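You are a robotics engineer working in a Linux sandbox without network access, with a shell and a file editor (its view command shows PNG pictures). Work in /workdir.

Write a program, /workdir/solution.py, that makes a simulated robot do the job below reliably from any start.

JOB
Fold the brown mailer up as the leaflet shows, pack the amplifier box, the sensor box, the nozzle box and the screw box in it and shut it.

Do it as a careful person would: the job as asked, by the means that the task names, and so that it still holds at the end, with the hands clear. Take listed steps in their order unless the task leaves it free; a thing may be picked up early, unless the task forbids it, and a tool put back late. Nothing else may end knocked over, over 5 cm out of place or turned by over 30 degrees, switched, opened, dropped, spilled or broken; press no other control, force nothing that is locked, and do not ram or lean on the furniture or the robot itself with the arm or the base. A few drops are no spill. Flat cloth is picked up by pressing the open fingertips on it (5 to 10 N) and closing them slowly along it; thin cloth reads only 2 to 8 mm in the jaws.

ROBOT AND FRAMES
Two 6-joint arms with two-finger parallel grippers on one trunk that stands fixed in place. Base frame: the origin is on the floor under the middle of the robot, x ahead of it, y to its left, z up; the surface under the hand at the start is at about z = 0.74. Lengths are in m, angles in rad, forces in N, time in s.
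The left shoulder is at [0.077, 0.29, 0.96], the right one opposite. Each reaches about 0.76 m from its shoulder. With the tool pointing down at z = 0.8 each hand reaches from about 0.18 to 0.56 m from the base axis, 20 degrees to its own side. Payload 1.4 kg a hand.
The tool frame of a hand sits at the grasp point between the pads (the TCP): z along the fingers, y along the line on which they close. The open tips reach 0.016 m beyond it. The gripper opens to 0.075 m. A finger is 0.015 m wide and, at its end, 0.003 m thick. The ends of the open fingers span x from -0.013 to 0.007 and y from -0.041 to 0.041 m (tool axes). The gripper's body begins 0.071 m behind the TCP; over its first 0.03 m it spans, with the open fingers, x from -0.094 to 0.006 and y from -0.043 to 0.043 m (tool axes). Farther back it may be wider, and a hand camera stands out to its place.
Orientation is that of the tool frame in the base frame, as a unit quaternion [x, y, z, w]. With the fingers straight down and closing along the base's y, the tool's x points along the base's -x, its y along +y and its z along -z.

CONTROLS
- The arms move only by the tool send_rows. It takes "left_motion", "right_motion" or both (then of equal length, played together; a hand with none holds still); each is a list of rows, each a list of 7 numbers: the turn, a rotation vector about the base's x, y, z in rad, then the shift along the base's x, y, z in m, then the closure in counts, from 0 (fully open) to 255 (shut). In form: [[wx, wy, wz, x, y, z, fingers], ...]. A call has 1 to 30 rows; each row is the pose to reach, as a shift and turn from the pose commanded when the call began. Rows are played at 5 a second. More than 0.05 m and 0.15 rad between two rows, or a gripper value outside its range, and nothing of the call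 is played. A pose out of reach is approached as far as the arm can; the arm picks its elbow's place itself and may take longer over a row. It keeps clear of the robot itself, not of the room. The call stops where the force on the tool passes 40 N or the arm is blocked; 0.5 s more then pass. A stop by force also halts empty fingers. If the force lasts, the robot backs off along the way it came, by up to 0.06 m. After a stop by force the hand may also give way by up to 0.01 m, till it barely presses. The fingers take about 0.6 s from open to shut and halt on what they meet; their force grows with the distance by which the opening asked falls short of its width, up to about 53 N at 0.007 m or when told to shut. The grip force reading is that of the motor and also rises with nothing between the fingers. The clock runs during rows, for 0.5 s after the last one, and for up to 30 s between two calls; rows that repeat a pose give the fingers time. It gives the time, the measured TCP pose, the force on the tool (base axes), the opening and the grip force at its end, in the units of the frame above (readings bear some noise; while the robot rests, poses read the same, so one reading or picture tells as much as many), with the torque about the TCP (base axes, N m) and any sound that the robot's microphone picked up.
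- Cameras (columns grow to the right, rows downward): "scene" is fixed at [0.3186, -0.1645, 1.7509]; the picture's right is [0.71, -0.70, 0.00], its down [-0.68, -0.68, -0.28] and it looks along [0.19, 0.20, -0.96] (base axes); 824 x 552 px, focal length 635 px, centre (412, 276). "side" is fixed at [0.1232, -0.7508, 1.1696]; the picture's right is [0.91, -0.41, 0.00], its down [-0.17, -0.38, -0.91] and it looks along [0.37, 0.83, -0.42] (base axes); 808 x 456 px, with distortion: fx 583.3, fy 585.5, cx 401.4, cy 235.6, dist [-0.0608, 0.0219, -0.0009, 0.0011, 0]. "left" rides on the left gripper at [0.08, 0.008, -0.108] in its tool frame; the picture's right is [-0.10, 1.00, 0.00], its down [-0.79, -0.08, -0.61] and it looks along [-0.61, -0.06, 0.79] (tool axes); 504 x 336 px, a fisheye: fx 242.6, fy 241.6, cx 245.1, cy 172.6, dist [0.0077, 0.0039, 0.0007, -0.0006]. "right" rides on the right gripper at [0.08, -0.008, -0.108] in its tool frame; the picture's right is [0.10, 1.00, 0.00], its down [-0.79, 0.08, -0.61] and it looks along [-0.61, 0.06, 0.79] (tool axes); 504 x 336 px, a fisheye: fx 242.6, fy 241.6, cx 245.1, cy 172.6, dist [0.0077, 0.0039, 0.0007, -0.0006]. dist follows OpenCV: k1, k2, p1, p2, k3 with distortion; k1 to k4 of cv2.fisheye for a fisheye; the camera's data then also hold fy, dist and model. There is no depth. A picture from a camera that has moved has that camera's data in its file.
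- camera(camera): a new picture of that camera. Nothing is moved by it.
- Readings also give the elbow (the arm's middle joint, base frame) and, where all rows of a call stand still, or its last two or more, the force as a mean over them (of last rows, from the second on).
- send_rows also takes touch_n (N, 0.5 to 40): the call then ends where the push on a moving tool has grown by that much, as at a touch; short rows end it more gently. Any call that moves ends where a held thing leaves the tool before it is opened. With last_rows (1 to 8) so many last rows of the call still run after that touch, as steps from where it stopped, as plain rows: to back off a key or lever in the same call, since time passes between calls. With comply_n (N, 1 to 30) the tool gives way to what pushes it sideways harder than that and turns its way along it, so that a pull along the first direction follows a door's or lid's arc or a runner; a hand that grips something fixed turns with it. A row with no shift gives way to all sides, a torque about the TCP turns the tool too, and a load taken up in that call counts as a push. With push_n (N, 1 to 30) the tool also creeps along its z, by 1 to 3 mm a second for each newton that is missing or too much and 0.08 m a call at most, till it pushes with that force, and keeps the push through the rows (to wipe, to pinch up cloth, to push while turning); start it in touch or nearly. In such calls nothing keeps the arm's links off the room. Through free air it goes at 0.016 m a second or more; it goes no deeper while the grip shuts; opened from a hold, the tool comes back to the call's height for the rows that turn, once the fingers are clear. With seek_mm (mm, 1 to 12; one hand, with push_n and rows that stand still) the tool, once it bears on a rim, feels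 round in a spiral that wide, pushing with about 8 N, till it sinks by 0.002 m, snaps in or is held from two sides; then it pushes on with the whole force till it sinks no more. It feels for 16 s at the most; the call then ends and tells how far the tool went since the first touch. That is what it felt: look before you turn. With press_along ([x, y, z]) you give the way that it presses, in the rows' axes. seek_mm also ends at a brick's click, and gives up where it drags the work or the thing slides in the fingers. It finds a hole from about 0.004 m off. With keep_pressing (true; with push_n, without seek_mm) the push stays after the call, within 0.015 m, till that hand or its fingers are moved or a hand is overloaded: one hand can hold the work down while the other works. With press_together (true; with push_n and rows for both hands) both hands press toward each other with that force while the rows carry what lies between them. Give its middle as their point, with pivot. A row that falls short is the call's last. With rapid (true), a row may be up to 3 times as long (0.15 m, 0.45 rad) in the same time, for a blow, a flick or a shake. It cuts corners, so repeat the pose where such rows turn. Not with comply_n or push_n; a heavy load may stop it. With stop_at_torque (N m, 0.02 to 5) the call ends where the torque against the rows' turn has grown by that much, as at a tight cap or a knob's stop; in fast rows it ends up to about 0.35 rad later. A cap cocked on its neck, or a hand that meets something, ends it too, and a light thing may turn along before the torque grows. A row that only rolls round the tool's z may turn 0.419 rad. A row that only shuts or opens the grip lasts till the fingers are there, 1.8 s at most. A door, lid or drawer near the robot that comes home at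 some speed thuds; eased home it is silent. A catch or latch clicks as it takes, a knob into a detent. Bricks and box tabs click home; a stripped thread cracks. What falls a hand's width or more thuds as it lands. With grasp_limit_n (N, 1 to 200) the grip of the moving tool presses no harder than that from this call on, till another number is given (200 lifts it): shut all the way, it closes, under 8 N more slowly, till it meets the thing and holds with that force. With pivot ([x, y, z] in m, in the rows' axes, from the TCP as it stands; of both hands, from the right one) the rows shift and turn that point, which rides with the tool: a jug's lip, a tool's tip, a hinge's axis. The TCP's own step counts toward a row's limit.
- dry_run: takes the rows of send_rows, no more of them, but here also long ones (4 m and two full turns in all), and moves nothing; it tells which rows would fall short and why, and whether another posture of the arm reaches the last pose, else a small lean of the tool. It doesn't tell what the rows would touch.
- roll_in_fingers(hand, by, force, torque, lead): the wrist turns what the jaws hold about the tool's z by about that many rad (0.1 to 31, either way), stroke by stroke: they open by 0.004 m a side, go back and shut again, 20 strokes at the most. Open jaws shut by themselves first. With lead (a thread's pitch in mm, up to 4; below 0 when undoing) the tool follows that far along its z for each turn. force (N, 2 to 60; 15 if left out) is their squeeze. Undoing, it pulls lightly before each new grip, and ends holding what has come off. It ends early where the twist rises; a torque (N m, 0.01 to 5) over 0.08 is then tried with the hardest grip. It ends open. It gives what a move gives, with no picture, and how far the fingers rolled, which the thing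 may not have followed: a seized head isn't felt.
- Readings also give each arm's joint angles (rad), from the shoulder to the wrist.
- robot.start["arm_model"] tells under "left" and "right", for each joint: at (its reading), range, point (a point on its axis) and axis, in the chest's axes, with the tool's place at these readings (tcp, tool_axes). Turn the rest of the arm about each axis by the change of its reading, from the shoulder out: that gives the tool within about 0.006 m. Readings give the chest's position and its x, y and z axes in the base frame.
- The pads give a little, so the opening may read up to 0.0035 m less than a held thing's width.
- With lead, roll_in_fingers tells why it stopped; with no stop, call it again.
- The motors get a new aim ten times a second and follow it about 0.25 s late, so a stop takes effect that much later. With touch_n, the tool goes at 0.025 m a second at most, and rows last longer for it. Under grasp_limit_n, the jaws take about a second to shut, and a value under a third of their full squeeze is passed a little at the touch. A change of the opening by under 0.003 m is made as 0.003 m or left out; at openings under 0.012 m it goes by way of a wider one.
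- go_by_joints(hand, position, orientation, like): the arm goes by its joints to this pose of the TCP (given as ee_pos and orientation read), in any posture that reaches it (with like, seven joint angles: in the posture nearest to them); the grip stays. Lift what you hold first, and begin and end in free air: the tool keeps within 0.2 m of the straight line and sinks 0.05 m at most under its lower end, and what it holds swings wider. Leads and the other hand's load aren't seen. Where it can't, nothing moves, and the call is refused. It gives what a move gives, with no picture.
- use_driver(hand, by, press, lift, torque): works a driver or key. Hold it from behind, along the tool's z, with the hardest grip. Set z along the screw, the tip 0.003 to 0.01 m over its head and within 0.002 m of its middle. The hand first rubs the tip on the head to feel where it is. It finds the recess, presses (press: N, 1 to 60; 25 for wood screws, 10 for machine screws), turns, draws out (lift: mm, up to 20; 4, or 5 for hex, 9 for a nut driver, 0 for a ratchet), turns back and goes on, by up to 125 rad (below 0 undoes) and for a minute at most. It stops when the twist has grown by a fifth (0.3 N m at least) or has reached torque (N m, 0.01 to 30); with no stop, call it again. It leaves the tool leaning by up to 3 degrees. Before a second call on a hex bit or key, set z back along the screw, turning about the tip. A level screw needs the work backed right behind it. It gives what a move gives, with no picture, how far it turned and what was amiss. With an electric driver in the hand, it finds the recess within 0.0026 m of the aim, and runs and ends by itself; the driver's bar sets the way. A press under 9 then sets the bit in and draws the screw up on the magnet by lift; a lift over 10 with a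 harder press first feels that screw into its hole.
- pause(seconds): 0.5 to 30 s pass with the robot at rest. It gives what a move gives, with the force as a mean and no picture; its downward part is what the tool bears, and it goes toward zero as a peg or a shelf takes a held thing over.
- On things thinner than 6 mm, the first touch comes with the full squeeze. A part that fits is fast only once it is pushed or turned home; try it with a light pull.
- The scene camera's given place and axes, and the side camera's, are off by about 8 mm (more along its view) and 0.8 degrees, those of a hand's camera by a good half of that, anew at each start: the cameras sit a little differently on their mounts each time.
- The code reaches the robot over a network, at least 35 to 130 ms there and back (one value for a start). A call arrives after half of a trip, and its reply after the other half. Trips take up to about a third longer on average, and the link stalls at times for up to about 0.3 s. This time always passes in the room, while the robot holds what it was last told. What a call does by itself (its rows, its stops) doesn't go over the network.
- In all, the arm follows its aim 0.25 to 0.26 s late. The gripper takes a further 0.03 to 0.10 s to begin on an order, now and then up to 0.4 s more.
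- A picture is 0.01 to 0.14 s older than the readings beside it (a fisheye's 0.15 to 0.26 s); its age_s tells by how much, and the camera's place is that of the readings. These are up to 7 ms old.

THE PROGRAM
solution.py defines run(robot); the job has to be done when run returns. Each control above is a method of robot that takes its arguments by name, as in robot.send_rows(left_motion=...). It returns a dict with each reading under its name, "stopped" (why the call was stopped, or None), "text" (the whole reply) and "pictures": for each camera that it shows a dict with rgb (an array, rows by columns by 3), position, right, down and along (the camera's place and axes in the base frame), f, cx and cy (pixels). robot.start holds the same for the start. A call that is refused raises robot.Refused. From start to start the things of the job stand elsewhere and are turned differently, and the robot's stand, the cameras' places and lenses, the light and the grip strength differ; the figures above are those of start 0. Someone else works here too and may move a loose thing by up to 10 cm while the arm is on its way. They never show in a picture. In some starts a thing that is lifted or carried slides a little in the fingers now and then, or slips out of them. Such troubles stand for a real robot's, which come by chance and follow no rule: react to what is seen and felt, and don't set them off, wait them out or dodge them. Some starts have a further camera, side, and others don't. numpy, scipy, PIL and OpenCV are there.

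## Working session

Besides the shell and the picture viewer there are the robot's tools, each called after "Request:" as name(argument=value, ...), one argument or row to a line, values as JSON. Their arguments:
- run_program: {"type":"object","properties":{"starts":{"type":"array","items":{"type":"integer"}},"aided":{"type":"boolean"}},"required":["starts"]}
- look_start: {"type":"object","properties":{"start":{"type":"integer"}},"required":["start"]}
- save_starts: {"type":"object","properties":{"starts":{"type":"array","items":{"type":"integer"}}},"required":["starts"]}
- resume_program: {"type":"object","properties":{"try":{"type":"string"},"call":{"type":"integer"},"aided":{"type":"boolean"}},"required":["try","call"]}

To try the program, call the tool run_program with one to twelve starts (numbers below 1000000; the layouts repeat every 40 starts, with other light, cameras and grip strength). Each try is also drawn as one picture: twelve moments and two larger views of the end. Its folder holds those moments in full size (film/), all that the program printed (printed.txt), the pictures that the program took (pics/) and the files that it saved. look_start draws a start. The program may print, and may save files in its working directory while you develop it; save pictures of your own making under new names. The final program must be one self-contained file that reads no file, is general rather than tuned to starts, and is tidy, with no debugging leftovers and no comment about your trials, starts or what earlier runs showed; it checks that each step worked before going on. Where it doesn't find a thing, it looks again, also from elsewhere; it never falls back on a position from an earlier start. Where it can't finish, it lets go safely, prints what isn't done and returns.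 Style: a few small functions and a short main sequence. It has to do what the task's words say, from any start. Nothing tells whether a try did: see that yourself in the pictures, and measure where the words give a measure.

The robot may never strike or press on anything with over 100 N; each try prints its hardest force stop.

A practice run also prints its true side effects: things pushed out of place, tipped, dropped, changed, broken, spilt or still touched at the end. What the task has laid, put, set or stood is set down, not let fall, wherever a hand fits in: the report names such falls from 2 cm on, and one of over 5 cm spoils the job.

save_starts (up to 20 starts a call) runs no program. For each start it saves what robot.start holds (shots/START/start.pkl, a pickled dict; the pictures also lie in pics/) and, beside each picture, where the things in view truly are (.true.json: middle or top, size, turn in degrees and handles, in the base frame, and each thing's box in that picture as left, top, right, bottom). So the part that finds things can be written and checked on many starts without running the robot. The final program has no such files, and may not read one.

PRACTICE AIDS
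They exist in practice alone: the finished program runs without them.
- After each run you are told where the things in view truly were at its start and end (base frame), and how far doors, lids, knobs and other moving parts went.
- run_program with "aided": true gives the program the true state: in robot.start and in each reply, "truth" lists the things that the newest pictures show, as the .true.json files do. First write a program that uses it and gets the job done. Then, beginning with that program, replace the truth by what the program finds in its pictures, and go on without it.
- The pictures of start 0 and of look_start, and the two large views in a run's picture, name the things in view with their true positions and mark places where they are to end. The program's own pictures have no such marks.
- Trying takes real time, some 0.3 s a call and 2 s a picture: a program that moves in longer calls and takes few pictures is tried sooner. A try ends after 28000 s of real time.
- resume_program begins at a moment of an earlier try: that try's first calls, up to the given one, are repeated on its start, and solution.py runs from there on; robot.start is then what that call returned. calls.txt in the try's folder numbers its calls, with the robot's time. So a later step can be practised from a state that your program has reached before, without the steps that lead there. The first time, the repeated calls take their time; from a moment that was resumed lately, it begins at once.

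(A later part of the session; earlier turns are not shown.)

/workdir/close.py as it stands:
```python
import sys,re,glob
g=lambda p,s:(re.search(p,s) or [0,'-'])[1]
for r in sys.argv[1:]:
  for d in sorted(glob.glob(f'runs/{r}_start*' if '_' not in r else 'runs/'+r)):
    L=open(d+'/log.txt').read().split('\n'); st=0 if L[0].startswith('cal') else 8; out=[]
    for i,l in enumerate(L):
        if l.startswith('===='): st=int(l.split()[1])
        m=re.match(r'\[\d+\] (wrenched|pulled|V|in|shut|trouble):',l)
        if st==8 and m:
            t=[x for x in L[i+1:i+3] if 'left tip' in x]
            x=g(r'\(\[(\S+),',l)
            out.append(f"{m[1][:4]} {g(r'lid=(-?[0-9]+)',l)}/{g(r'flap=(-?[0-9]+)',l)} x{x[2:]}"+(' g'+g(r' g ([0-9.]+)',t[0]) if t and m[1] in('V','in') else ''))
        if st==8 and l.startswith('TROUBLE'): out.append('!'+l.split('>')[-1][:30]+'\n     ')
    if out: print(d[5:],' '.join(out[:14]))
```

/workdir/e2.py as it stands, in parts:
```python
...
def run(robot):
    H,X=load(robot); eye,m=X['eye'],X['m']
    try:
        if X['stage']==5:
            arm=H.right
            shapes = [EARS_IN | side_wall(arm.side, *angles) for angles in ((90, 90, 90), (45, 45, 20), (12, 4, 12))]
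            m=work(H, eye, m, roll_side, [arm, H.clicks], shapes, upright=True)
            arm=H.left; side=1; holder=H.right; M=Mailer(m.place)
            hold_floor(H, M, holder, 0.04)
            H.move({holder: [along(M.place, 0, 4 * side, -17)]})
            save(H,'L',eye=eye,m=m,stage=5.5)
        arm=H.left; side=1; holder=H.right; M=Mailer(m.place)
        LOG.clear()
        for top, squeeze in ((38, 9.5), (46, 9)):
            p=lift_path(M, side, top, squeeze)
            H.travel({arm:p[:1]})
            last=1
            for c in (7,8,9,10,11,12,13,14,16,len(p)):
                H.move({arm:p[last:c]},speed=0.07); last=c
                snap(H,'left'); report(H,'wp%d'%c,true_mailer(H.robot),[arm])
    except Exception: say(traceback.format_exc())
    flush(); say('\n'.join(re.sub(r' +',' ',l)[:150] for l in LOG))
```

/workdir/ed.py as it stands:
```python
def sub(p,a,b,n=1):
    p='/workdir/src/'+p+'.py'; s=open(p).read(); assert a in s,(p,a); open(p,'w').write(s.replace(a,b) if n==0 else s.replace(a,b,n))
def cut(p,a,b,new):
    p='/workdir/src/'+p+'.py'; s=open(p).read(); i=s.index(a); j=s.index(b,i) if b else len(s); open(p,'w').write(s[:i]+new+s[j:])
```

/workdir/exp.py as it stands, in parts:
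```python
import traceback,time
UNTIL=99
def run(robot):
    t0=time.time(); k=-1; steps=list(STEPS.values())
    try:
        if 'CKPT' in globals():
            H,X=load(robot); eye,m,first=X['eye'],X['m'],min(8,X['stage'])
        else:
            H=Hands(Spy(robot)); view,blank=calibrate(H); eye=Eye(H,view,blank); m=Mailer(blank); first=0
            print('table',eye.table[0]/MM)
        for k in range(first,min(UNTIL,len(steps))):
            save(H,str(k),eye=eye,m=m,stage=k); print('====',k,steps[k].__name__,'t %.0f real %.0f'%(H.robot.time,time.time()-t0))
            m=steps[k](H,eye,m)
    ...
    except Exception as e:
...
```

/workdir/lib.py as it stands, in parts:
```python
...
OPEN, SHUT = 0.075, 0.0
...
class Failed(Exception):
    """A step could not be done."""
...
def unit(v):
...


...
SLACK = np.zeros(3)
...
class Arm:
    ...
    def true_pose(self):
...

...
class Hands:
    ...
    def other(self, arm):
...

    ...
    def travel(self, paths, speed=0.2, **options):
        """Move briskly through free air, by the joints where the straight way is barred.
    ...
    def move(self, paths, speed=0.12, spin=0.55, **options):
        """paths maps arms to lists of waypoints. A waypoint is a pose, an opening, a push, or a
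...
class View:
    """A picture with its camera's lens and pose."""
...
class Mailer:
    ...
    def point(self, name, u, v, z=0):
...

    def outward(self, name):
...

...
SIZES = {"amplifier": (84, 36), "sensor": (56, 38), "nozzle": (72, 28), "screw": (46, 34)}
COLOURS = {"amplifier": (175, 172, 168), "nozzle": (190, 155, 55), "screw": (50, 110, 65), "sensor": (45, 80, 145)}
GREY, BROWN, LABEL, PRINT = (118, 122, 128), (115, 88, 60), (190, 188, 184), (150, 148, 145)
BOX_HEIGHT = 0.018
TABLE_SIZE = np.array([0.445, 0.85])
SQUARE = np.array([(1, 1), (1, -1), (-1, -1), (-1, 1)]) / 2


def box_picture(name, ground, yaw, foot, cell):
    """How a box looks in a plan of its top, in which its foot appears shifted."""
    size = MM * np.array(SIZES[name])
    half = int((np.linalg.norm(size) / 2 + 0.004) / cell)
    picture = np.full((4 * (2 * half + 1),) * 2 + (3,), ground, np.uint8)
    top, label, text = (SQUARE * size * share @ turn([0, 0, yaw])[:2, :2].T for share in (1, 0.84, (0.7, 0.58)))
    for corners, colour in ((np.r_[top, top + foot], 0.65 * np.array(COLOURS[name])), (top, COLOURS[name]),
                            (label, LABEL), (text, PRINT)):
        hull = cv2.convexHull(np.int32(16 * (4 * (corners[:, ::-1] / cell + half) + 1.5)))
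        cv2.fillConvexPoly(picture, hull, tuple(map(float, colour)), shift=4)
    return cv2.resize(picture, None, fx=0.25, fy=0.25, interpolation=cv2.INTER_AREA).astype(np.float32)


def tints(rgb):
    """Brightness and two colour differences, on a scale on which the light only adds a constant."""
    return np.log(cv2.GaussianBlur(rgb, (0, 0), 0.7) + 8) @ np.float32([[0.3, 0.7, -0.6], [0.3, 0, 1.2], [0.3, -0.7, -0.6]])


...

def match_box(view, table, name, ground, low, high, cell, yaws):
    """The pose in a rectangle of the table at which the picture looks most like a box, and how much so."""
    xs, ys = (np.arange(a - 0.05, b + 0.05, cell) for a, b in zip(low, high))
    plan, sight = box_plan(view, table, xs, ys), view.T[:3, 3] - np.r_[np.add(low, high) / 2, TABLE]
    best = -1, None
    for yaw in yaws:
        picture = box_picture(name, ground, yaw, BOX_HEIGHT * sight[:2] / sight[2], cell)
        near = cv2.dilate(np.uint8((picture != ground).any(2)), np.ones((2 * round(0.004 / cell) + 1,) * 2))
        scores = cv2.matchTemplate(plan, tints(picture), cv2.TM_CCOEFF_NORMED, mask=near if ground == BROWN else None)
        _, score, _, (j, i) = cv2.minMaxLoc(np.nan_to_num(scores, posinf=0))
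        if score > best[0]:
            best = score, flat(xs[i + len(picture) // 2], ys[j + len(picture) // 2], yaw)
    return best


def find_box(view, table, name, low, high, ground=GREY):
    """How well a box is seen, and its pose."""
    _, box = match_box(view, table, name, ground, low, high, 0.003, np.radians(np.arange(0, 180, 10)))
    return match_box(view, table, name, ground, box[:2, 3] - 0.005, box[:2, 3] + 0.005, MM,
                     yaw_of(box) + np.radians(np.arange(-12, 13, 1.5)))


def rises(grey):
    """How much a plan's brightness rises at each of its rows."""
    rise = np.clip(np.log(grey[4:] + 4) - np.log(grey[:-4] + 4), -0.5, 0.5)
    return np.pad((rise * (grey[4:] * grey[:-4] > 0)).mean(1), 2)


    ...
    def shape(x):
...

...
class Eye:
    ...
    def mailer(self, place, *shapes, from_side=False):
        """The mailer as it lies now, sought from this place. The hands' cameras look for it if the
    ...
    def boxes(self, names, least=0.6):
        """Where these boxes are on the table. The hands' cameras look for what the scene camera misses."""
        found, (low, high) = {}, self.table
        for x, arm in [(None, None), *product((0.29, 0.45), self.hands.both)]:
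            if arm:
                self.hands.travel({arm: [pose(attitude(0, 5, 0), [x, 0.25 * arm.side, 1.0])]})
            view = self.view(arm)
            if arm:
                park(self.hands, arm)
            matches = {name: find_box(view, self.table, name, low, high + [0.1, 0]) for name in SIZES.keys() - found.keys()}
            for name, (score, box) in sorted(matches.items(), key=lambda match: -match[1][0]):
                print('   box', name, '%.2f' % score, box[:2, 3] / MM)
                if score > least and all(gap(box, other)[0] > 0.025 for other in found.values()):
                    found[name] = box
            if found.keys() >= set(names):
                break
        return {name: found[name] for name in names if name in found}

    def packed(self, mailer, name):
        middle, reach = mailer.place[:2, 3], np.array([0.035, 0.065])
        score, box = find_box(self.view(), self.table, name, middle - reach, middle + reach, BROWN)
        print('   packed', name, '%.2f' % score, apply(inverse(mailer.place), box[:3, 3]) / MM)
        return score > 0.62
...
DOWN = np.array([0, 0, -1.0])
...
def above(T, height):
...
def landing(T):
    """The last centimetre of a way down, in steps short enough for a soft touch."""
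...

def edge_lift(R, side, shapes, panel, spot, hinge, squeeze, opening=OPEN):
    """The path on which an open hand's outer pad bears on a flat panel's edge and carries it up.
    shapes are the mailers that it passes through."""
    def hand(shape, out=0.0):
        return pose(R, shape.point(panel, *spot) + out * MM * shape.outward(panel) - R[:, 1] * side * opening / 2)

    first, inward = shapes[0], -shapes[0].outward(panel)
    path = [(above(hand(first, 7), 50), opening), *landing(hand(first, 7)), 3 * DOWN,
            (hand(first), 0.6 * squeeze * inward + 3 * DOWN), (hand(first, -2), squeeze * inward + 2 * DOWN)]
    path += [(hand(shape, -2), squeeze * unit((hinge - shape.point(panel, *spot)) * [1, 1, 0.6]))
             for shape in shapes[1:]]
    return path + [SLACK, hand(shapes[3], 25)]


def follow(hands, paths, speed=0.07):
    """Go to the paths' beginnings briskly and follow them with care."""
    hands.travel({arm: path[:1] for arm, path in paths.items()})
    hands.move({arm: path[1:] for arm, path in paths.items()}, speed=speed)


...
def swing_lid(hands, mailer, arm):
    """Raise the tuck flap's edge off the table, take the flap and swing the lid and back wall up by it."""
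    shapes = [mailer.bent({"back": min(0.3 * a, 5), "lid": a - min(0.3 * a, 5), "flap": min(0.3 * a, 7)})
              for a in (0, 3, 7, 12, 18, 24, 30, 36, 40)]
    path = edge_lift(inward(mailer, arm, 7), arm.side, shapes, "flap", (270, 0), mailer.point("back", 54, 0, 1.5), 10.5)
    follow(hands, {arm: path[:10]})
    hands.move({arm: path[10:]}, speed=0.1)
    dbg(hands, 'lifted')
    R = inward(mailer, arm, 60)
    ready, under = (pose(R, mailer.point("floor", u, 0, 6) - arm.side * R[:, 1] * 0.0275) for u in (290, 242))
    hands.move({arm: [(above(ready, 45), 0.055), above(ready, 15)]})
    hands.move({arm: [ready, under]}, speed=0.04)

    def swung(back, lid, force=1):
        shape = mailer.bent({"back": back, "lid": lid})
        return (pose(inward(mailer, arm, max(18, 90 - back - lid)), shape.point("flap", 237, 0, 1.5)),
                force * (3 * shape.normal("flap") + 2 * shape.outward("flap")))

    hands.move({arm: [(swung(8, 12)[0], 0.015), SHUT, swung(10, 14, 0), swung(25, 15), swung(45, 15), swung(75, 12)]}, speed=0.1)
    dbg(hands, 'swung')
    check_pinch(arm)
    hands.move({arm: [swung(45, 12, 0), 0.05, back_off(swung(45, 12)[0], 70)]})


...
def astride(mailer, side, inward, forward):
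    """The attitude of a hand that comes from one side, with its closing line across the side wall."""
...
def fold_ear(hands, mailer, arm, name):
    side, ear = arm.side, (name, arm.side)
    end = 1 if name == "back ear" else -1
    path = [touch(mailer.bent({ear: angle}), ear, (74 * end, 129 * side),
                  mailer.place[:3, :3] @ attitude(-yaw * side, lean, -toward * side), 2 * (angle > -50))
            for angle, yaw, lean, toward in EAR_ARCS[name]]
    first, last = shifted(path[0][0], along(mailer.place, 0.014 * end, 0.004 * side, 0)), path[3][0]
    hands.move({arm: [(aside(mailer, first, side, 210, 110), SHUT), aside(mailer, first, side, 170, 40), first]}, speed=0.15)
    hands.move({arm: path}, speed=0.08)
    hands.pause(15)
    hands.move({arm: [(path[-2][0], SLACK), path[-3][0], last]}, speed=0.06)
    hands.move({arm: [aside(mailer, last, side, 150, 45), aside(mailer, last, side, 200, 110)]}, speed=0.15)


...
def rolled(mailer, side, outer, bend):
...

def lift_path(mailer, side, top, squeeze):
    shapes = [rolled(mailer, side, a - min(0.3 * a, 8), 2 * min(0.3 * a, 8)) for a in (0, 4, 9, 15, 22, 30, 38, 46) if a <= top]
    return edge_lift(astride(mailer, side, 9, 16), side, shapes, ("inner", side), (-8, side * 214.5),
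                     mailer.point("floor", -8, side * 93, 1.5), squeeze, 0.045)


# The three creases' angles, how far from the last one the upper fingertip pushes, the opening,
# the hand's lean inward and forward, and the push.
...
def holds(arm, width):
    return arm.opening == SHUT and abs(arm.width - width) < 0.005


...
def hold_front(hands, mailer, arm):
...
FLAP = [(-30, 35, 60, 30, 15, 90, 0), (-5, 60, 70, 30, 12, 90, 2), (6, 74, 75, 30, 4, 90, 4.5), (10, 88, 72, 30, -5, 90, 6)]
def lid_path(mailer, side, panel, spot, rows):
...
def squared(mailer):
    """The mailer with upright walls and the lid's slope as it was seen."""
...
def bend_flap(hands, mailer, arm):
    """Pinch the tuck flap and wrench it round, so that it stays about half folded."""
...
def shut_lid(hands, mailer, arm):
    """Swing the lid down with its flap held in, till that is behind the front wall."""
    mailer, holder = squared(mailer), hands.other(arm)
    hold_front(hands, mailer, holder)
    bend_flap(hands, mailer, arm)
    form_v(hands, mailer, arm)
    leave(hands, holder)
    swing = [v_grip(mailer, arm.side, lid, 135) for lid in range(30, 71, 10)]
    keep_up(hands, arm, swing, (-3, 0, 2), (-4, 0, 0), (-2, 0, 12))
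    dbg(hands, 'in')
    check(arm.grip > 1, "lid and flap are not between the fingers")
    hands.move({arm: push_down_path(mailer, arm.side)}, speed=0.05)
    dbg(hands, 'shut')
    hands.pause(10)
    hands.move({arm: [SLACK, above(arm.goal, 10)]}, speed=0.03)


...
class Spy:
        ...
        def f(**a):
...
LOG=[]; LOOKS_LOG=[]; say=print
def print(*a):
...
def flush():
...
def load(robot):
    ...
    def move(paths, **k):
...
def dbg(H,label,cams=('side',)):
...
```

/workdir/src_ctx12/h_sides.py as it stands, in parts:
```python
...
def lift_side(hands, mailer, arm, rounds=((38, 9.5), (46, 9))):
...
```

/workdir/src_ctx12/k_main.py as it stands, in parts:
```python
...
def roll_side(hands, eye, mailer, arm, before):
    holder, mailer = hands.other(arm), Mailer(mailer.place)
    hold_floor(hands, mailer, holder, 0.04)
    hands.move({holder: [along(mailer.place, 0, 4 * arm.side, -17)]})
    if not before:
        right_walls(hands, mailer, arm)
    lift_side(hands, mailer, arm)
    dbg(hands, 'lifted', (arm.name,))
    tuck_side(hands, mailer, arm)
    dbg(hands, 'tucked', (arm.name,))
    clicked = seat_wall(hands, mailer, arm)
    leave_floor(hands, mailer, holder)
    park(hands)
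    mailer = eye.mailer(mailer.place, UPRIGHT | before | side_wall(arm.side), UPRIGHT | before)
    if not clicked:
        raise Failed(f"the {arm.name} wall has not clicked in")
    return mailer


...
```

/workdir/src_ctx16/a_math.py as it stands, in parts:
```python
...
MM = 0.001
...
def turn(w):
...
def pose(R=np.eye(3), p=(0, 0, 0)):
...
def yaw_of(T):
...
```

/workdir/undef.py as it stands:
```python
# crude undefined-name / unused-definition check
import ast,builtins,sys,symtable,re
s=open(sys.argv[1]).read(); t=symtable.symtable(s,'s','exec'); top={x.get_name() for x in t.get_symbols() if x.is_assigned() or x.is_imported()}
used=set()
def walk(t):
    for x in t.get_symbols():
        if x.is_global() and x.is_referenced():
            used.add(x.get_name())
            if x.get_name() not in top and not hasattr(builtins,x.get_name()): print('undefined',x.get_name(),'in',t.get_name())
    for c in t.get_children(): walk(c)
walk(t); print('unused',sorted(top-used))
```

View /workdir/v/m.png

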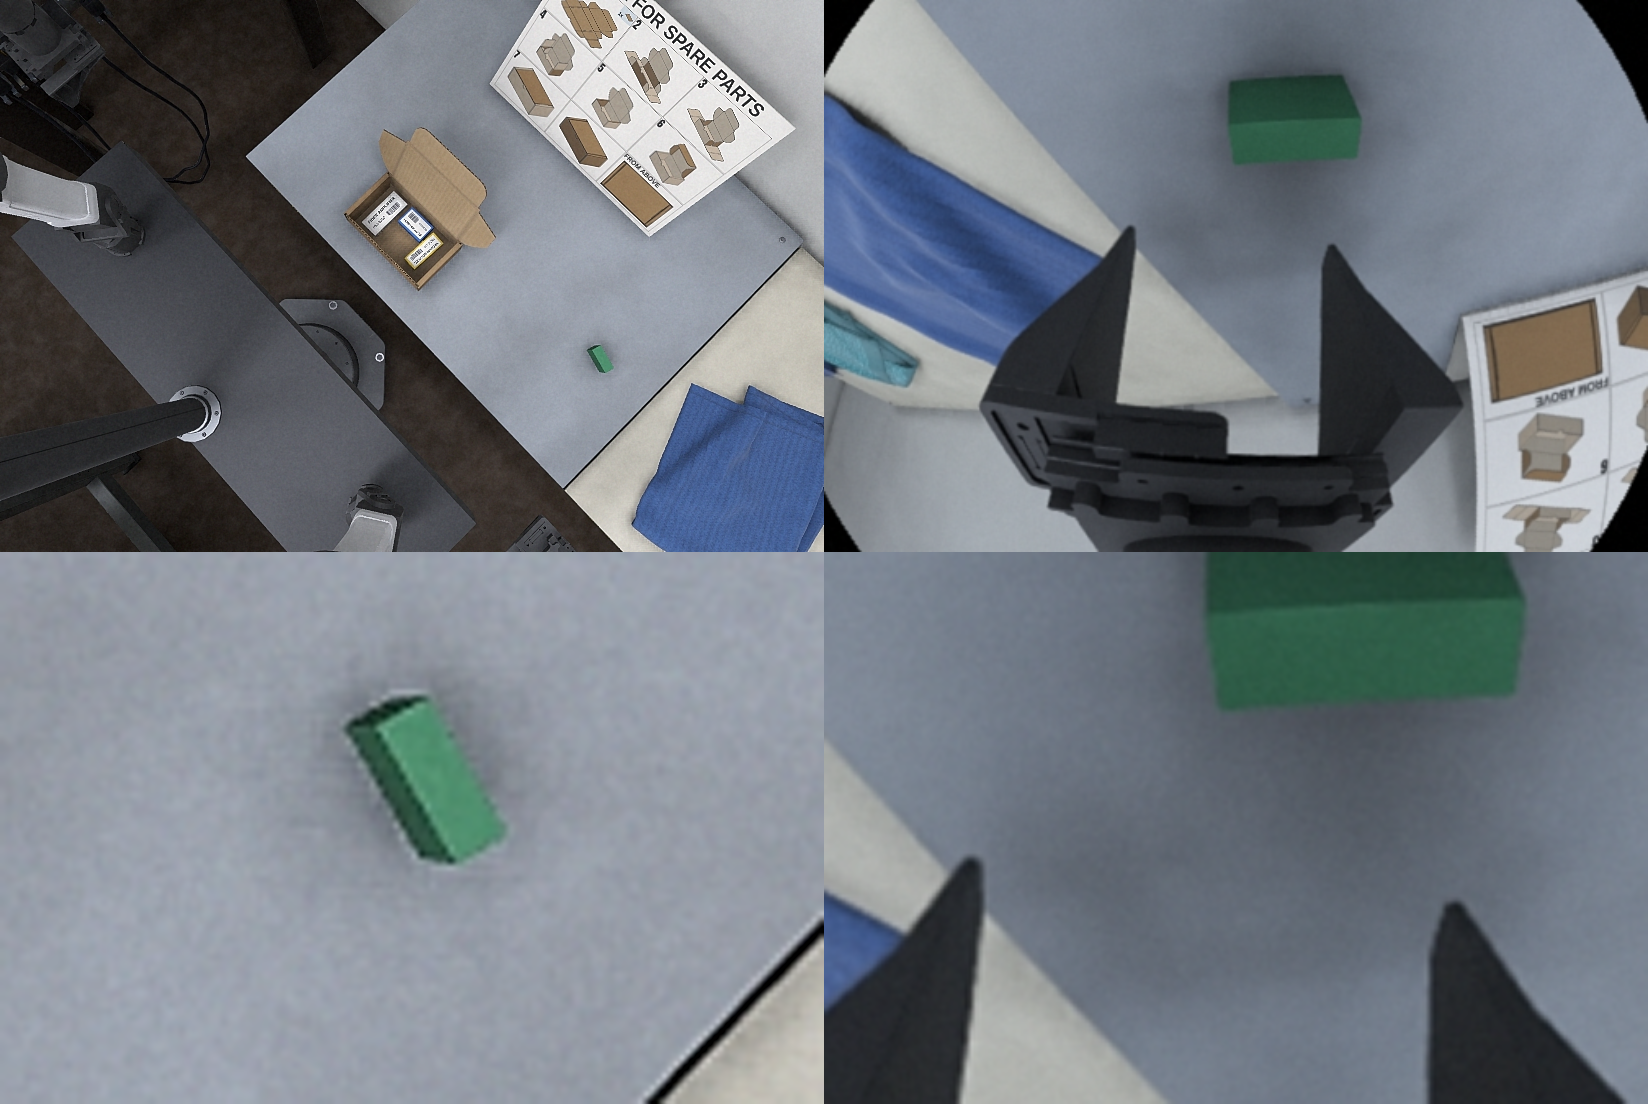

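```bash
cd /workdir; cat > /tmp/p.py <<'E'
from ed import *
cut('f_look','def box_picture(','def tints(','''def box_picture(name, posture, ground, yaw, slant, cell):
    """How a box looks in a plan at the height of its top, in which all else appears shifted along a slant."""
    length, width = MM * np.array(SIZES[name])
    half = int((np.hypot(length, width) / 2 + 0.004) / cell)
    picture = np.full((4 * (2 * half + 1),) * 2 + (3,), ground, np.uint8)
    width, height = (BOX_HEIGHT, width) if posture == ON_SIDE else (width, BOX_HEIGHT)
    top, label, text = (SQUARE * (length, width) * share @ turn([0, 0, yaw])[:2, :2].T + (BOX_HEIGHT - height) * slant
                        for share in (1, 0.84, (0.7, 0.58)))
    faces = [(np.r_[top, top + height * slant], 0.65 * np.array(COLOURS[name])), (top, COLOURS[name])]
    for corners, colour in faces + [(label, LABEL), (text, PRINT)] * (posture == LABEL_UP):
        hull = cv2.convexHull(np.int32(16 * (4 * (corners[:, ::-1] / cell + half) + 1.5)))
        cv2.fillConvexPoly(picture, hull, tuple(map(float, colour)), shift=4)
    return cv2.resize(picture, None, fx=0.25, fy=0.25, interpolation=cv2.INTER_AREA).astype(np.float32)


''')
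sub('f_look','BOX_HEIGHT = 0.018\n','BOX_HEIGHT = 0.018\nPOSTURES = LABEL_UP, ON_SIDE, LABEL_DOWN = range(3)\n')
sub('f_look','def match_box(view, table, name, ground,','def match_box(view, table, name, posture, ground,')
sub('f_look','box_picture(name, ground, yaw, BOX_HEIGHT * sight[:2] / sight[2], cell)','box_picture(name, posture, ground, yaw, sight[:2] / sight[2], cell)')
cut('f_look','def find_box(','def rises(','''def find_box(view, table, name, low, high, ground=GREY, postures=POSTURES):
    """How well a box is seen, and its pose. One that has slipped out of the fingers may lie in any posture."""
    best = -1, None
    for posture in postures:
        if best[0] < 0.72:
            match = partial(match_box, view, table, name, posture, ground)
            _, box = match(low, high, 0.003, np.radians(np.arange(0, 180, 10)))
            score, box = match(box[:2, 3] - 0.005, box[:2, 3] + 0.005, MM, yaw_of(box) + np.radians(np.arange(-12, 13, 1.5)))
            best = max(best, (score - 0.15 * (posture != LABEL_UP), box), key=lambda found: found[0])
    return best


''')
sub('f_look','middle + reach, BROWN)','middle + reach, BROWN, [LABEL_UP])')
E
python3 /tmp/p.py; head -22 src/a_math.py; grep -h "packed" runs/10[129]_start*/log.txt | awk '{print $2,$3}' | sort | awk '{a[$1]=a[$1]" "substr($2,3)} END{for(k in a)print k,a[k]}'; grep -h "hand sees" runs/10[129]_start*/log.txt | awk '{print $3,$4}' | sort | awk '{a[$1]=a[$1]" "substr($2,3)} END{for(k in a)print k,a[k]}'
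```

```text
"""Fold a roll-end mailer with two arms, pack four small boxes in it and shut it.

Poses are 4x4 matrices. A hand's pose is that of the point between its fingertips.
The mailer's frame lies under the middle of its floor: u toward the lid, v to the left, z up.
"""
import re
from contextlib import suppress
from functools import lru_cache, reduce
from itertools import islice, product

import cv2
import numpy as np
from scipy.ndimage import map_coordinates
from scipy.optimize import least_squares
from scipy.spatial.transform import Rotation

TABLE = 0.74
CARD = 0.003
TIP = 0.016
MM = 0.001
OPEN, SHUT = 0.075, 0.0
SIDES = {"left": 1, "right": -1}
amplifier  49 50 50 51 78 78 81 82 82 82 83 83 83 83 83 83 83 84 84 84 84 85 85 85 85 85 85 85 85 85 86 86 86 86 87
sensor  72 72 72 72 73 73 74 74 74 74 75 75 75 75 75 75 76 76 76 76 76 76 76 76 77 77 77 77 78 78 79
screw  52 52 52 52 52 52 54 70 71 75 75 75 76 76 76 76 76 76 76 76 77 77 77 77 78 78 78 78 78 78 78 78 78 79 79 79
nozzle  42 42 42 42 42 55 65 69 76 76 76 77 77 77 78 78 78 78 78 78 78 79 79 79 79 79 79 79 79 79 80 80 80 80 81 81
amplifier  34 37 49 52 57 58 60 60 60 60 61 61 62 62 62 62 62 63 63 63 64 65 65 65 66 66 66 66 66 67 67 67 68 68 68 68 69 69 69 70 70 70 70 70 70 70 71 71 71 71 72 72 72 72 72 72 72 72 73 74 76 76 76 77 77 78 78 79
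sensor  35 47 69 77 77 78 81 81 81 81 82 82 83 83 83 84 84 84 84 84 84 84 84 84 84 85 85 85 85 85 85 85 85 85 86 86 86 86 86 86 87 88 88 88 88 88 88 88 89 89 89 89 89 89 89 89 90 90 90 90
screw  54 56 65 65 65 66 82 82 82 82 83 83 83 83 84 84 84 84 84 84 84 84 85 85 85 85 85 85 85 86 86 86 86 86 86 86 86 86 86 87 87 87 87 87 87 87 87 87 87 87 87 88 88 88 88 89 89 89 89 90 90 90
nozzle  28 28 29 29 30 30 32 32 62 63 66 67 70 71 72 73 73 74 74 74 74 75 75 75 76 76 76 76 76 76 76 76 76 76 77 77 77 77 77 77 78 79 79 79 79 79 80 80 80 80 80 80 80 80 81 81 81 82 82 82 83 83 83 83
```

```bash
cd /workdir; sed -i 's/from functools import lru_cache, reduce/from functools import lru_cache, partial, reduce/' src/a_math.py; python3 mk.py; sed -n 1,45p src/c_vision.py | head -50; cat > t30.py <<'E'
from lib import *
import pickle,json,glob,time,sys
def pic(f):
    j=json.load(open(f[:-4]+'.json')); j['rgb']=cv2.imread(f)[...,::-1].copy(); return j
for d,which in (('109_start11','440'),('109_start13',0),('109_start13',-1),('109_start6',0),('109_start6',-1),('109_start22',0),('109_start22',-1)):
    ck=pickle.load(open(f'runs/{d}/ck_6.pkl','rb')); e=ck['extra']['eye']
    fs=sorted(glob.glob(f'runs/{d}/pics/*_scene.png')); num=lambda f:int(f.split('/')[-1][:3])
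    if which==0: f=[f for f in fs if num(f)>ck['n']][0]
    elif which==-1: n7=pickle.load(open(f'runs/{d}/ck_7.pkl','rb'))['n']; f=[f for f in fs if num(f)<=n7][-1]
    else: f=f'runs/{d}/pics/{which}_scene.png'
    v=View(pic(f),e['T']); low,high=e['table']; say(d,which)
    for name in SIZES:
        t=time.time(); r=[find_box(v,e['table'],name,low,high+[0.1,0],GREY,[p]) for p in POSTURES]
        say('  ',name,*['%.2f %s'%(s,np.int32(b[:2,3]/MM)) for s,b in r],'%.1fs'%(time.time()-t))
E
python3 t30.py
```

```text
# ---------------------------------------------------------------- cameras

class View:
    """A picture with its camera's lens and pose."""

    def __init__(self, data, T=None):
        self.data, self.rgb = data, data["rgb"]
        self.given = pose(square(np.c_[data["right"], data["down"], data["along"]]), data["position"])
        self.T = self.given if T is None else T
        colour = self.rgb.astype(np.float32) + 8
        self.grey = cv2.GaussianBlur(colour.mean(2), (0, 0), 0.6)
        self.brown = cv2.GaussianBlur((colour[..., 0] - colour[..., 2]) / colour.sum(2), (0, 0), 0.7)

    def project(self, points, T=None):
        x, y, z = np.moveaxis(apply(inverse(self.T if T is None else T), points), -1, 0)
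        d = self.data
        if d.get("model") == "fisheye":
            r = np.hypot(x, y) + 1e-12
            angle = np.arctan2(r, z)
            scale = angle * np.polyval(np.r_[d["dist"][::-1], 1], angle ** 2) / r
            a, b = x * scale, y * scale
        else:
            a, b = x / np.maximum(z, 0.01), y / np.maximum(z, 0.01)
            if "dist" in d:
                k1, k2, p1, p2, k3 = d["dist"]
                r2 = np.minimum(a * a + b * b, 2)
                scale = np.polyval([k3, k2, k1, 1], r2)
                a, b = (a * scale + 2 * p1 * a * b + p2 * (r2 + 2 * a * a),
                        b * scale + p1 * (r2 + 2 * b * b) + 2 * p2 * a * b)
        return np.stack([d["cx"] + d["f"] * a, d["cy"] + d.get("fy", d["f"]) * b], -1)

    def inside(self, pixels, border=3):
        height, width = self.grey.shape
        return ((pixels > border) & (pixels < [width - border, height - border])).all(-1)

    def sample(self, image, pixels):
        return map_coordinates(image, [pixels[..., 1] - 0.5, pixels[..., 0] - 0.5], order=1, mode="nearest")

    def plan(self, image, xs, ys, z=TABLE):
        """The picture as seen from straight above, on a level plane: rows are x, columns y."""
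        x, y = np.meshgrid(xs, ys, indexing="ij")
        pixels = (self.project(np.stack([x, y, np.full_like(x, z)], -1)) - 0.5).astype(np.float32)
        return cv2.remap(image, pixels[..., 0], pixels[..., 1], cv2.INTER_LINEAR)


109_start11 440
   amplifier 0.60 [415  48] 0.35 [738  49] 0.48 [415  47] 6.3s
   sensor 0.56 [443  -6] 0.19 [318 211] 0.31 [610  74] 6.2s
   nozzle 0.39 [418 -54] 0.35 [794  33] 0.29 [523 -91] 6.2s
   screw 0.38 [ 527 -413] 0.79 [ 511 -414] 0.59 [ 518 -417] 5.8s
109_start13 0
   amplifier 0.85 [614 251] 0.41 [607 236] 0.71 [614 251] 6.7s
   sensor 0.78 [549 272] 0.09 [374 320] 0.06 [379 326] 6.3s
   nozzle 0.76 [ 431 -383] 0.37 [856 194] 0.39 [634  99] 9.6s
   screw 0.80 [ 586 -364] 0.23 [ 567 -344] 0.26 [686  71] 6.2s
109_start13 -1
   amplifier 0.65 [459  26] 0.31 [ 433 -382] 0.54 [459  26] 7.1s
   sensor 0.81 [543 273] 0.17 [366 269] 0.10 [374 329] 5.1s
   nozzle 0.76 [ 431 -383] 0.36 [856 195] 0.39 [636  99] 5.9s
   screw 0.80 [ 586 -364] 0.23 [ 567 -344] 0.19 [ 566 -341] 6.3s
109_start6 0
   amplifier 0.83 [407 403] 0.42 [411 395] 0.66 [408 403] 5.1s
   sensor 0.81 [560 369] 0.08 [330 485] 0.08 [329 475] 5.0s
   nozzle 0.72 [ 562 -262] 0.36 [792 219] 0.32 [452 173] 6.2s
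   screw 0.81 [ 600 -209] 0.19 [ 581 -199] 0.15 [328 478] 5.6s
109_start6 -1
   amplifier 0.65 [418  32] 0.33 [738 231] 0.52 [418  32] 6.2s
   sensor 0.81 [560 369] 0.04 [319 433] 0.03 [328 484] 6.8s
   nozzle 0.72 [ 562 -262] 0.36 [792 219] 0.29 [524 106] 5.0s
   screw 0.80 [ 600 -209] 0.18 [ 347 -190] 0.08 [326 474] 5.7s
109_start22 0
   amplifier 0.73 [652 318] 0.31 [644 306] 0.57 [652 318] 6.0s
   sensor 0.74 [607 267] 0.18 [268 328] 0.20 [278 332] 4.4s
   nozzle 0.81 [ 633 -280] 0.33 [744  64] 0.33 [435 169] 3.8s
   screw 0.83 [ 534 -313] 0.16 [268 338] 0.18 [276 339] 4.6s
109_start22 -1
   amplifier 0.65 [401  32] 0.30 [398  22] 0.53 [401  31] 5.4s
   sensor 0.81 [606 266] 0.23 [268 327] 0.21 [278 332] 5.8s
   nozzle 0.81 [ 633 -280] 0.33 [744  64] 0.30 [576  61] 4.7s
   screw 0.83 [ 534 -313] 0.25 [267 316] 0.19 [276 341] 6.1s
```

```bash
cd /workdir; cat > /tmp/p.py <<'E'
from ed import *
sub('f_look','''            matches = {name: find_box(view, self.table, name, low, high + [0.1, 0]) for name in SIZES.keys() - found.keys()}
''','''            matches = {name: find_box(view, self.table, name, low, high + [0.1, 0], GREY, POSTURES if name in names else [LABEL_UP])
                       for name in SIZES.keys() - found.keys()}
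''')
sub('i_pack','''    return arm.opening == SHUT and abs(arm.width - width) < 0.005
''','''    """Whether the fingers hold a box of this width, or one that stands on its side."""
    return arm.opening == SHUT and min(abs(arm.width - width), abs(arm.width - BOX_HEIGHT)) < 0.005
''')
cut('g_fold','def edge_lift(','def follow(','''def edge_lift(hands, arm, R, shapes, panel, spot, hinge, squeeze, opening=OPEN, speed=0.07):
    """Bear on a flat panel's edge with the open hand's outer pad and carry it up through these shapes.
    If the finger rides over the edge, it tries again and presses harder on the table."""
    def hand(shape, out=0.0):
        return pose(R, shape.point(panel, *spot) + out * MM * shape.outward(panel) - R[:, 1] * arm.side * opening / 2)

    first, inward = shapes[0], -shapes[0].outward(panel)
    rise = [(hand(shape, -2), squeeze * unit((hinge - shape.point(panel, *spot)) * [1, 1, 0.6])) for shape in shapes[1:]]
    for press in (4, 6, 9):
        follow(hands, {arm: [(above(hand(first, 7), 50), opening, SLACK), *landing(hand(first, 7)), press * DOWN, hand(first, 7),
                             (hand(first), 0.6 * squeeze * inward + press * DOWN), hand(first),
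                             (hand(first, -2), squeeze * inward + (press - 1) * DOWN)]})
        print('   edge', press, (arm.true_pose() - arm.goal)[:3, 3] @ inward / MM)
        if (arm.true_pose() - arm.goal)[:3, 3] @ inward < 0.016:
            break
        hands.move({arm: [SLACK, above(hand(first, 7), 30)]})
    else:
        raise Failed("the finger does not catch the card's edge")
    hands.move({arm: rise + [SLACK, hand(shapes[3], 25)]}, speed=speed)


''')
sub('g_fold','''    path = edge_lift(inward(mailer, arm, 7), arm.side, shapes, "flap", (270, 0), mailer.point("back", 54, 0, 1.5), 10.5)
    follow(hands, {arm: path[:10]})
    hands.move({arm: path[10:]}, speed=0.1)
''','''    edge_lift(hands, arm, inward(mailer, arm, 7), shapes, "flap", (270, 0), mailer.point("back", 54, 0, 1.5), 10.5, speed=0.1)
''')
cut('h_sides','def lift_path(','# The three creases','''def lift_side(hands, mailer, arm):
    """Carry the side flap's edge up twice, so that it stays raised."""
    side = arm.side
    for top, squeeze in ((38, 9.5), (46, 9)):
        shapes = [rolled(mailer, side, a - min(0.3 * a, 8), 2 * min(0.3 * a, 8)) for a in (0, 4, 9, 15, 22, 30, 38, 46) if a <= top]
        edge_lift(hands, arm, astride(mailer, side, 9, 16), shapes, ("inner", side), (-8, side * 214.5),
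                  mailer.point("floor", -8, side * 93, 1.5), squeeze, 0.045)


''')
sub('h_sides','''        for top, squeeze in ((38, 9.5), (46, 9)):
            follow(hands, {arm: lift_path(mailer, side, top, squeeze)})
''','''        lift_side(hands, mailer, arm)
''')
sub('j_close','''    hands.move({arm: path}, speed=0.08)
    dbg(hands, 'flat')
    pinched = arm.grip > 3 and''','''    hands.move({arm: path + [SLACK] * 4}, speed=0.08)
    dbg(hands, 'flat')
    pinched = arm.grip > 3 and arm.width < 0.005 and''')
sub('j_close','(-4, 0, 0), (-2, 0, 12))','(-4, 0, 0), (-2, 0, 5.5))')
E
python3 /tmp/p.py; grep -h -A1 "lifted" runs/109_start1*/log.txt | head -3 | cut -c1-200
```

```text
[147] lifted: lid=8 | ([0.44, -0.06, 0.741], 90.0, 0)
      right tip [-6.8  0.3 -3.6] goal [-6.7 -1.4  4. ] F [-5.1 -0.3 15. ] w 0.0 g 38.6 rot 1.1
--
```

```bash
cd /workdir; cat > /tmp/p.py <<'E'
from ed import *
sub('g_fold','squeeze, opening=OPEN, speed=0.07):','squeeze, opening=OPEN, speed=0.07, presses=(4, 6, 9)):')
sub('g_fold','for press in (4, 6, 9):','for press in presses:')
sub('g_fold','''        hands.move({arm: [SLACK, above(hand(first, 7), 30)]})
    else:
        raise Failed("the finger does not catch the card's edge")
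''','')
sub('h_sides','for top, squeeze in ((38, 9.5), (46, 9)):','for top, squeeze, presses in ((38, 9.5, (4, 6, 9)), (46, 9, (3,))):')
sub('h_sides','squeeze, 0.045)','squeeze, 0.045, presses=presses)')
E
python3 /tmp/p.py; python3 mk.py exp.py runs/101_start10/ck_8.pkl; python3 undef.py solution.py
```

```text
resume at call [415]
unused ['LABEL_DOWN', 'res', 'run', 'trace', 'truth', 'untrace']
```

Request:
resume_program(
  try="101_start10",
  call=415,
  aided=true,
)

```text
start 10: the program ran to its end; ended at 1257 s after 51 calls; force stops 1, the hardest at 40 N; side effects: none; picture: runs/111_start10/film.png
truly, at the start (base frame, m): brown mailer middle [0.361, -0.035, 0.741], turned -114.0 degrees; amplifier box middle [0.331, 0.206, 0.749], turned -61.0 degrees; brown mailer inside top [0.365, -0.037, 0.743], turned -114.0 degrees; sensor box middle [0.438, 0.25, 0.749], turned 129.0 degrees; nozzle box middle [0.336, -0.388, 0.749], turned 138.0 degrees; screw box middle [0.666, -0.314, 0.749], turned -19.0 degrees; brown mailer left front ear middle [0.333, 0.102, 0.741], turned to -0.0 degrees (shut 90.0, open 0.0); brown mailer front wall middle [0.286, -0.001, 0.741], turned to 0.0 degrees (shut 90.0, open 0.0); brown mailer left outer wall middle [0.411, 0.076, 0.741], turned to -0.0 degrees (shut 90.0, open 0.0); brown mailer left wall top middle [0.425, 0.106, 0.741], turned to 0.0 degrees (shut 90.0, open 0.0); brown mailer left inner wall middle [0.438, 0.135, 0.741], turned to 0.0 degrees (shut 90.0, open 0.0); brown mailer right inner wall middle [0.285, -0.205, 0.741], turned to 0.0 degrees (shut 90.0, open 0.0); brown mailer right back ear middle [0.389, -0.172, 0.741], turned to 0.0 degrees (shut 90.0, open 0.0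); brown mailer right wall top middle [0.298, -0.176, 0.741], turned to 0.0 degrees (shut 90.0, open 0.0); brown mailer left back ear middle [0.482, 0.035, 0.741], turned to 0.0 degrees (shut 90.0, open 0.0); brown mailer right outer wall middle [0.311, -0.147, 0.741], turned to -0.0 degrees (shut 90.0, open 0.0)
truly, at the end (base frame, m): brown mailer middle [0.414, -0.013, 0.741], turned -85.0 degrees; amplifier box middle [0.412, 0.043, 0.752], turned 5.0 degrees; brown mailer inside top [0.418, -0.013, 0.743], turned -85.0 degrees; sensor box middle [0.443, -0.008, 0.752], turned 88.0 degrees; nozzle box middle [0.425, -0.064, 0.752], turned -174.0 degrees; screw box middle [0.395, -0.019, 0.752], turned -85.0 degrees; spare lead plug middle [0.013, 0.798, 0.816], turned 0.0 degrees; blue t-shirt middle [0.478, -0.652, 0.73], its own corners (two of the hem, then the upper outer ends) [[0.555, -0.468, 0.722], [0.627, -0.543, 0.722], [0.454, -0.652, 0.733], [0.508, -0.668, 0.729]], the middle of its top edge [0.684, -0.765, 0.732], 29% lying open
truly, parts that move: brown mailer left front ear turns from 90 (shut) to 0 (open) degrees: -0 at the start, -77.5 to 156.3 on the way, 89.5 at the end; brown mailer front wall turns from 90 (shut) to 0 (open) degrees: 0 at the start, 0 to 162.4 on the way, 89.4 at the end; brown mailer left outer wall turns from 90 (shut) to 0 (open) degrees: -0 at the start, -0 to 90.4 on the way, 89.5 at the end; brown mailer left wall top turns from 90 (shut) to 0 (open) degrees: 0 at the start, -0.1 to 95.5 on the way, 91.9 at the end; brown mailer left inner wall turns from 90 (shut) to 0 (open) degrees: 0 at the start, 0 to 108.2 on the way, 87.4 at the end; brown mailer right inner wall turns from 90 (shut) to 0 (open) degrees: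 0 at the start, 0 to 111.5 on the way, 89.4 at the end; brown mailer right back ear turns from 90 (shut) to 0 (open) degrees: 0 at the start, -78.3 to 146.2 on the way, 89.4 at the end; brown mailer right wall top turns from 90 (shut) to 0 (open) degrees: 0 at the start, -0.1 to 91.5 on the way, 89.6 at the end
END [466] SEE-left q0.99 [412.5 -14.4] 3.9 err [-1.5 -1.4] -1.1 F=90/89 B=91/91 lid=90/92 flap=90/88 amp(3,56,12,0,t0) sen(29,2,12,83,t0) noz(7,-52,12,1,t0) scr(-19,-4,12,-90,t0)
real 200 troubles []
```

```bash
cd /workdir; python3 close.py 111; sed -E 's/ +/ /g; s/[LR](fe|be|o|t|i)=\S+ //g; s/ (amp|sen|noz|scr)\(\S+//g' runs/111_start10/log.txt | cut -c1-170 | head -36; ls runs/111_start10/*.jpg | tr '\n' ' '
```

```text
111_start10 wren -37/100 x409 pull 20/54 x409 V 42/125 x41 g3.7 in 71/112 x428 g3.2 shut 92/88 x414
checkpoint 8 415
==== 8 shut t 0 real 0
[420] wrenched: F=90 Rw=90? B=88 lid=-37 Lw=91 flap=100 | ([0.409, -0.014, 0.741], -2.0, 0)
 left tip [112.5 40.8 144.5] goal [109.9 37.4 144.6] F [0.6 1.9 7.2] w 2.2 g 48.2 rot 0.7
 right tip [-56.4 -52.5 46.3] goal [-53.8 -51.2 51. ] F [ 1.1 -0.7 12.3] w 2.5 g 52.0 rot 0.4
[424] pulled: F=90 Rw=90 B=89? lid=20 Lw=91 flap=54 | ([0.409, -0.014, 0.741], -2.0, 0)
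 left tip [ 36.6 38.6 160.2] goal [ 33.7 33.2 156.1] F [-4.7 1.9 7.2] w 72.7 g 0.2 rot 1.6
 right tip [-56.6 -52.5 46.3] goal [-53.8 -51.2 51. ] F [ 1. 0.4 12.1] w 2.5 g 51.9 rot 0.4
 keep [-4 0 0] [-10.9 -7.2 13.2]
 keep [-6. 0. 2.4] [-10.7 -7.5 12.1]
 keep [-7.9 0. 4.6] [-10.1 -7.6 10.2]
 keep [-9.7 0. 6.4] [-8.4 -8.4 5.2]
 keep [-11. 0. 7.3] [-16.9 -9.6 6.5]
 keep [-11. 0. 8.5] [-16.9 -9.9 4.7]
 keep [-11. 0. 9.3] [-13.1 -8.3 -19.7]
 keep [-11. 0. 5.8] [-12.6 -8.2 -18.1]
 keep [-11. 0. 2.5] [ -0.3 -9.7 -22.3]
 keep [-11. 0. -1.5] [ 2.7 -10.1 -17.6]
[435] V: F=88 Rw=90 B=89? lid=42 Lw=91 flap=125 | ([0.41, -0.013, 0.741], -1.0, 0)
 left tip [ -1.3 38.3 114.5] goal [ 14. 28.1 123.5] F [-3.1 -1. 7. ] w 32.4 g 3.7 rot 4.1
 right tip [-58.8 -52.8 46.2] goal [-55.6 -51.3 51. ] F [ 0.4 -1.5 12.1] w 2.5 g 52.4 rot 1.0
 keep [-3 0 2] [ -0.4 -6.6 -16.2]
 keep [-3.1 0. 0. ] [ 2.3 -3.8 -7.4]
 keep [-2.7 0. 0. ] [ 0.7 -3.2 0.7]
 keep [-2.5 0. 0.1] [ 3.8 -1. 7.2]
 keep [-2. 0. 1.4] [ 3. -0.8 4.8]
 keep [-2. 0. 2.3] [ 3.4 -1.1 0.9]
 keep [-2. 0. 2.4] [ 1.8 -1.2 1.8]
[445] in: F=89 Rw=90? B=91 lid=71 Lw=91 flap=112 | ([0.428, -0.02, 0.741], -1.0, 0)
 left tip [-33.6 36.1 73.7] goal [-35.9 34.9 72.7] F [1.6 0.3 4.9] w 34.6 g 3.2 rot 0.7
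[447] shut: F=89 Rw=90? B=91 lid=92 Lw=90 flap=88 | ([0.414, -0.013, 0.741], 5.0, 0)
 left tip [-46.1 42.6 64.7] goal [-44. 36.4 68.5] F [-5.9 1.3 12.6] w 62.3 g 0.1 rot 2.0
[451] SEE q0.99 [414.5 -11.5] 4.7 err [0.5 1.5] -0.3 F=90/89? B=91/91? lid=90/92? flap=90/88? Lw=90/90? Rw=90/90?
[455] SEE-left q0.98 [412.4 -13.9] 3.9 err [-1.6 -0.9] -1.1 F=90/89 B=91/91 lid=90/92 flap=90/88 Lw=90/90 Rw=90/90?
[458] pressed: F=89.4 Rw=90 B=91.1 lid=92 Lw=90 flap=88 | ([0.414, -0.013, 0.741], 5.0, 0)
 left tip [-35.9 5.1 55.3] goal [-31.6 -0.2 61. ] F [ 1. -0.8 14.1] w 0.0 g 40.2 rot 1.0
runs/111_start10/l455.jpg runs/111_start10/l466.jpg runs/111_start10/s419_scene.jpg runs/111_start10/s423_scene.jpg runs/111_start10/s434_scene.jpg runs/111_start10/s444_scene.jpg runs/111_start10/s446_scene.jpg runs/111_start10/s457_scene.jpg 
```

```bash
cd /workdir; cat > e3.py <<'E'
import traceback,time
def run(robot):
    H,X=load(robot); eye,m=X['eye'],X['m']
    try:
        arm=H.left; mailer, holder = squared(m), H.other(arm)
        hold_front(H, mailer, holder)
        bend_flap(H, mailer, arm)
        path = lid_path(mailer, arm.side, "flap", (254, 30 * arm.side), FLAP)
        H.travel({arm: [(above(path[0][0], 45), 0.06)]})
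        for w in path:
            H.move({arm: [w]}, speed=0.08); dbg(H,'w',('scene','left','right'))
    except Exception: say(traceback.format_exc())
    flush(); say('\n'.join(re.sub(r' +',' ',l)[:150] for l in LOG))
E
python3 mk.py e3.py runs/101_start10/ck_8.pkl
```

```text
resume at call [415]
```

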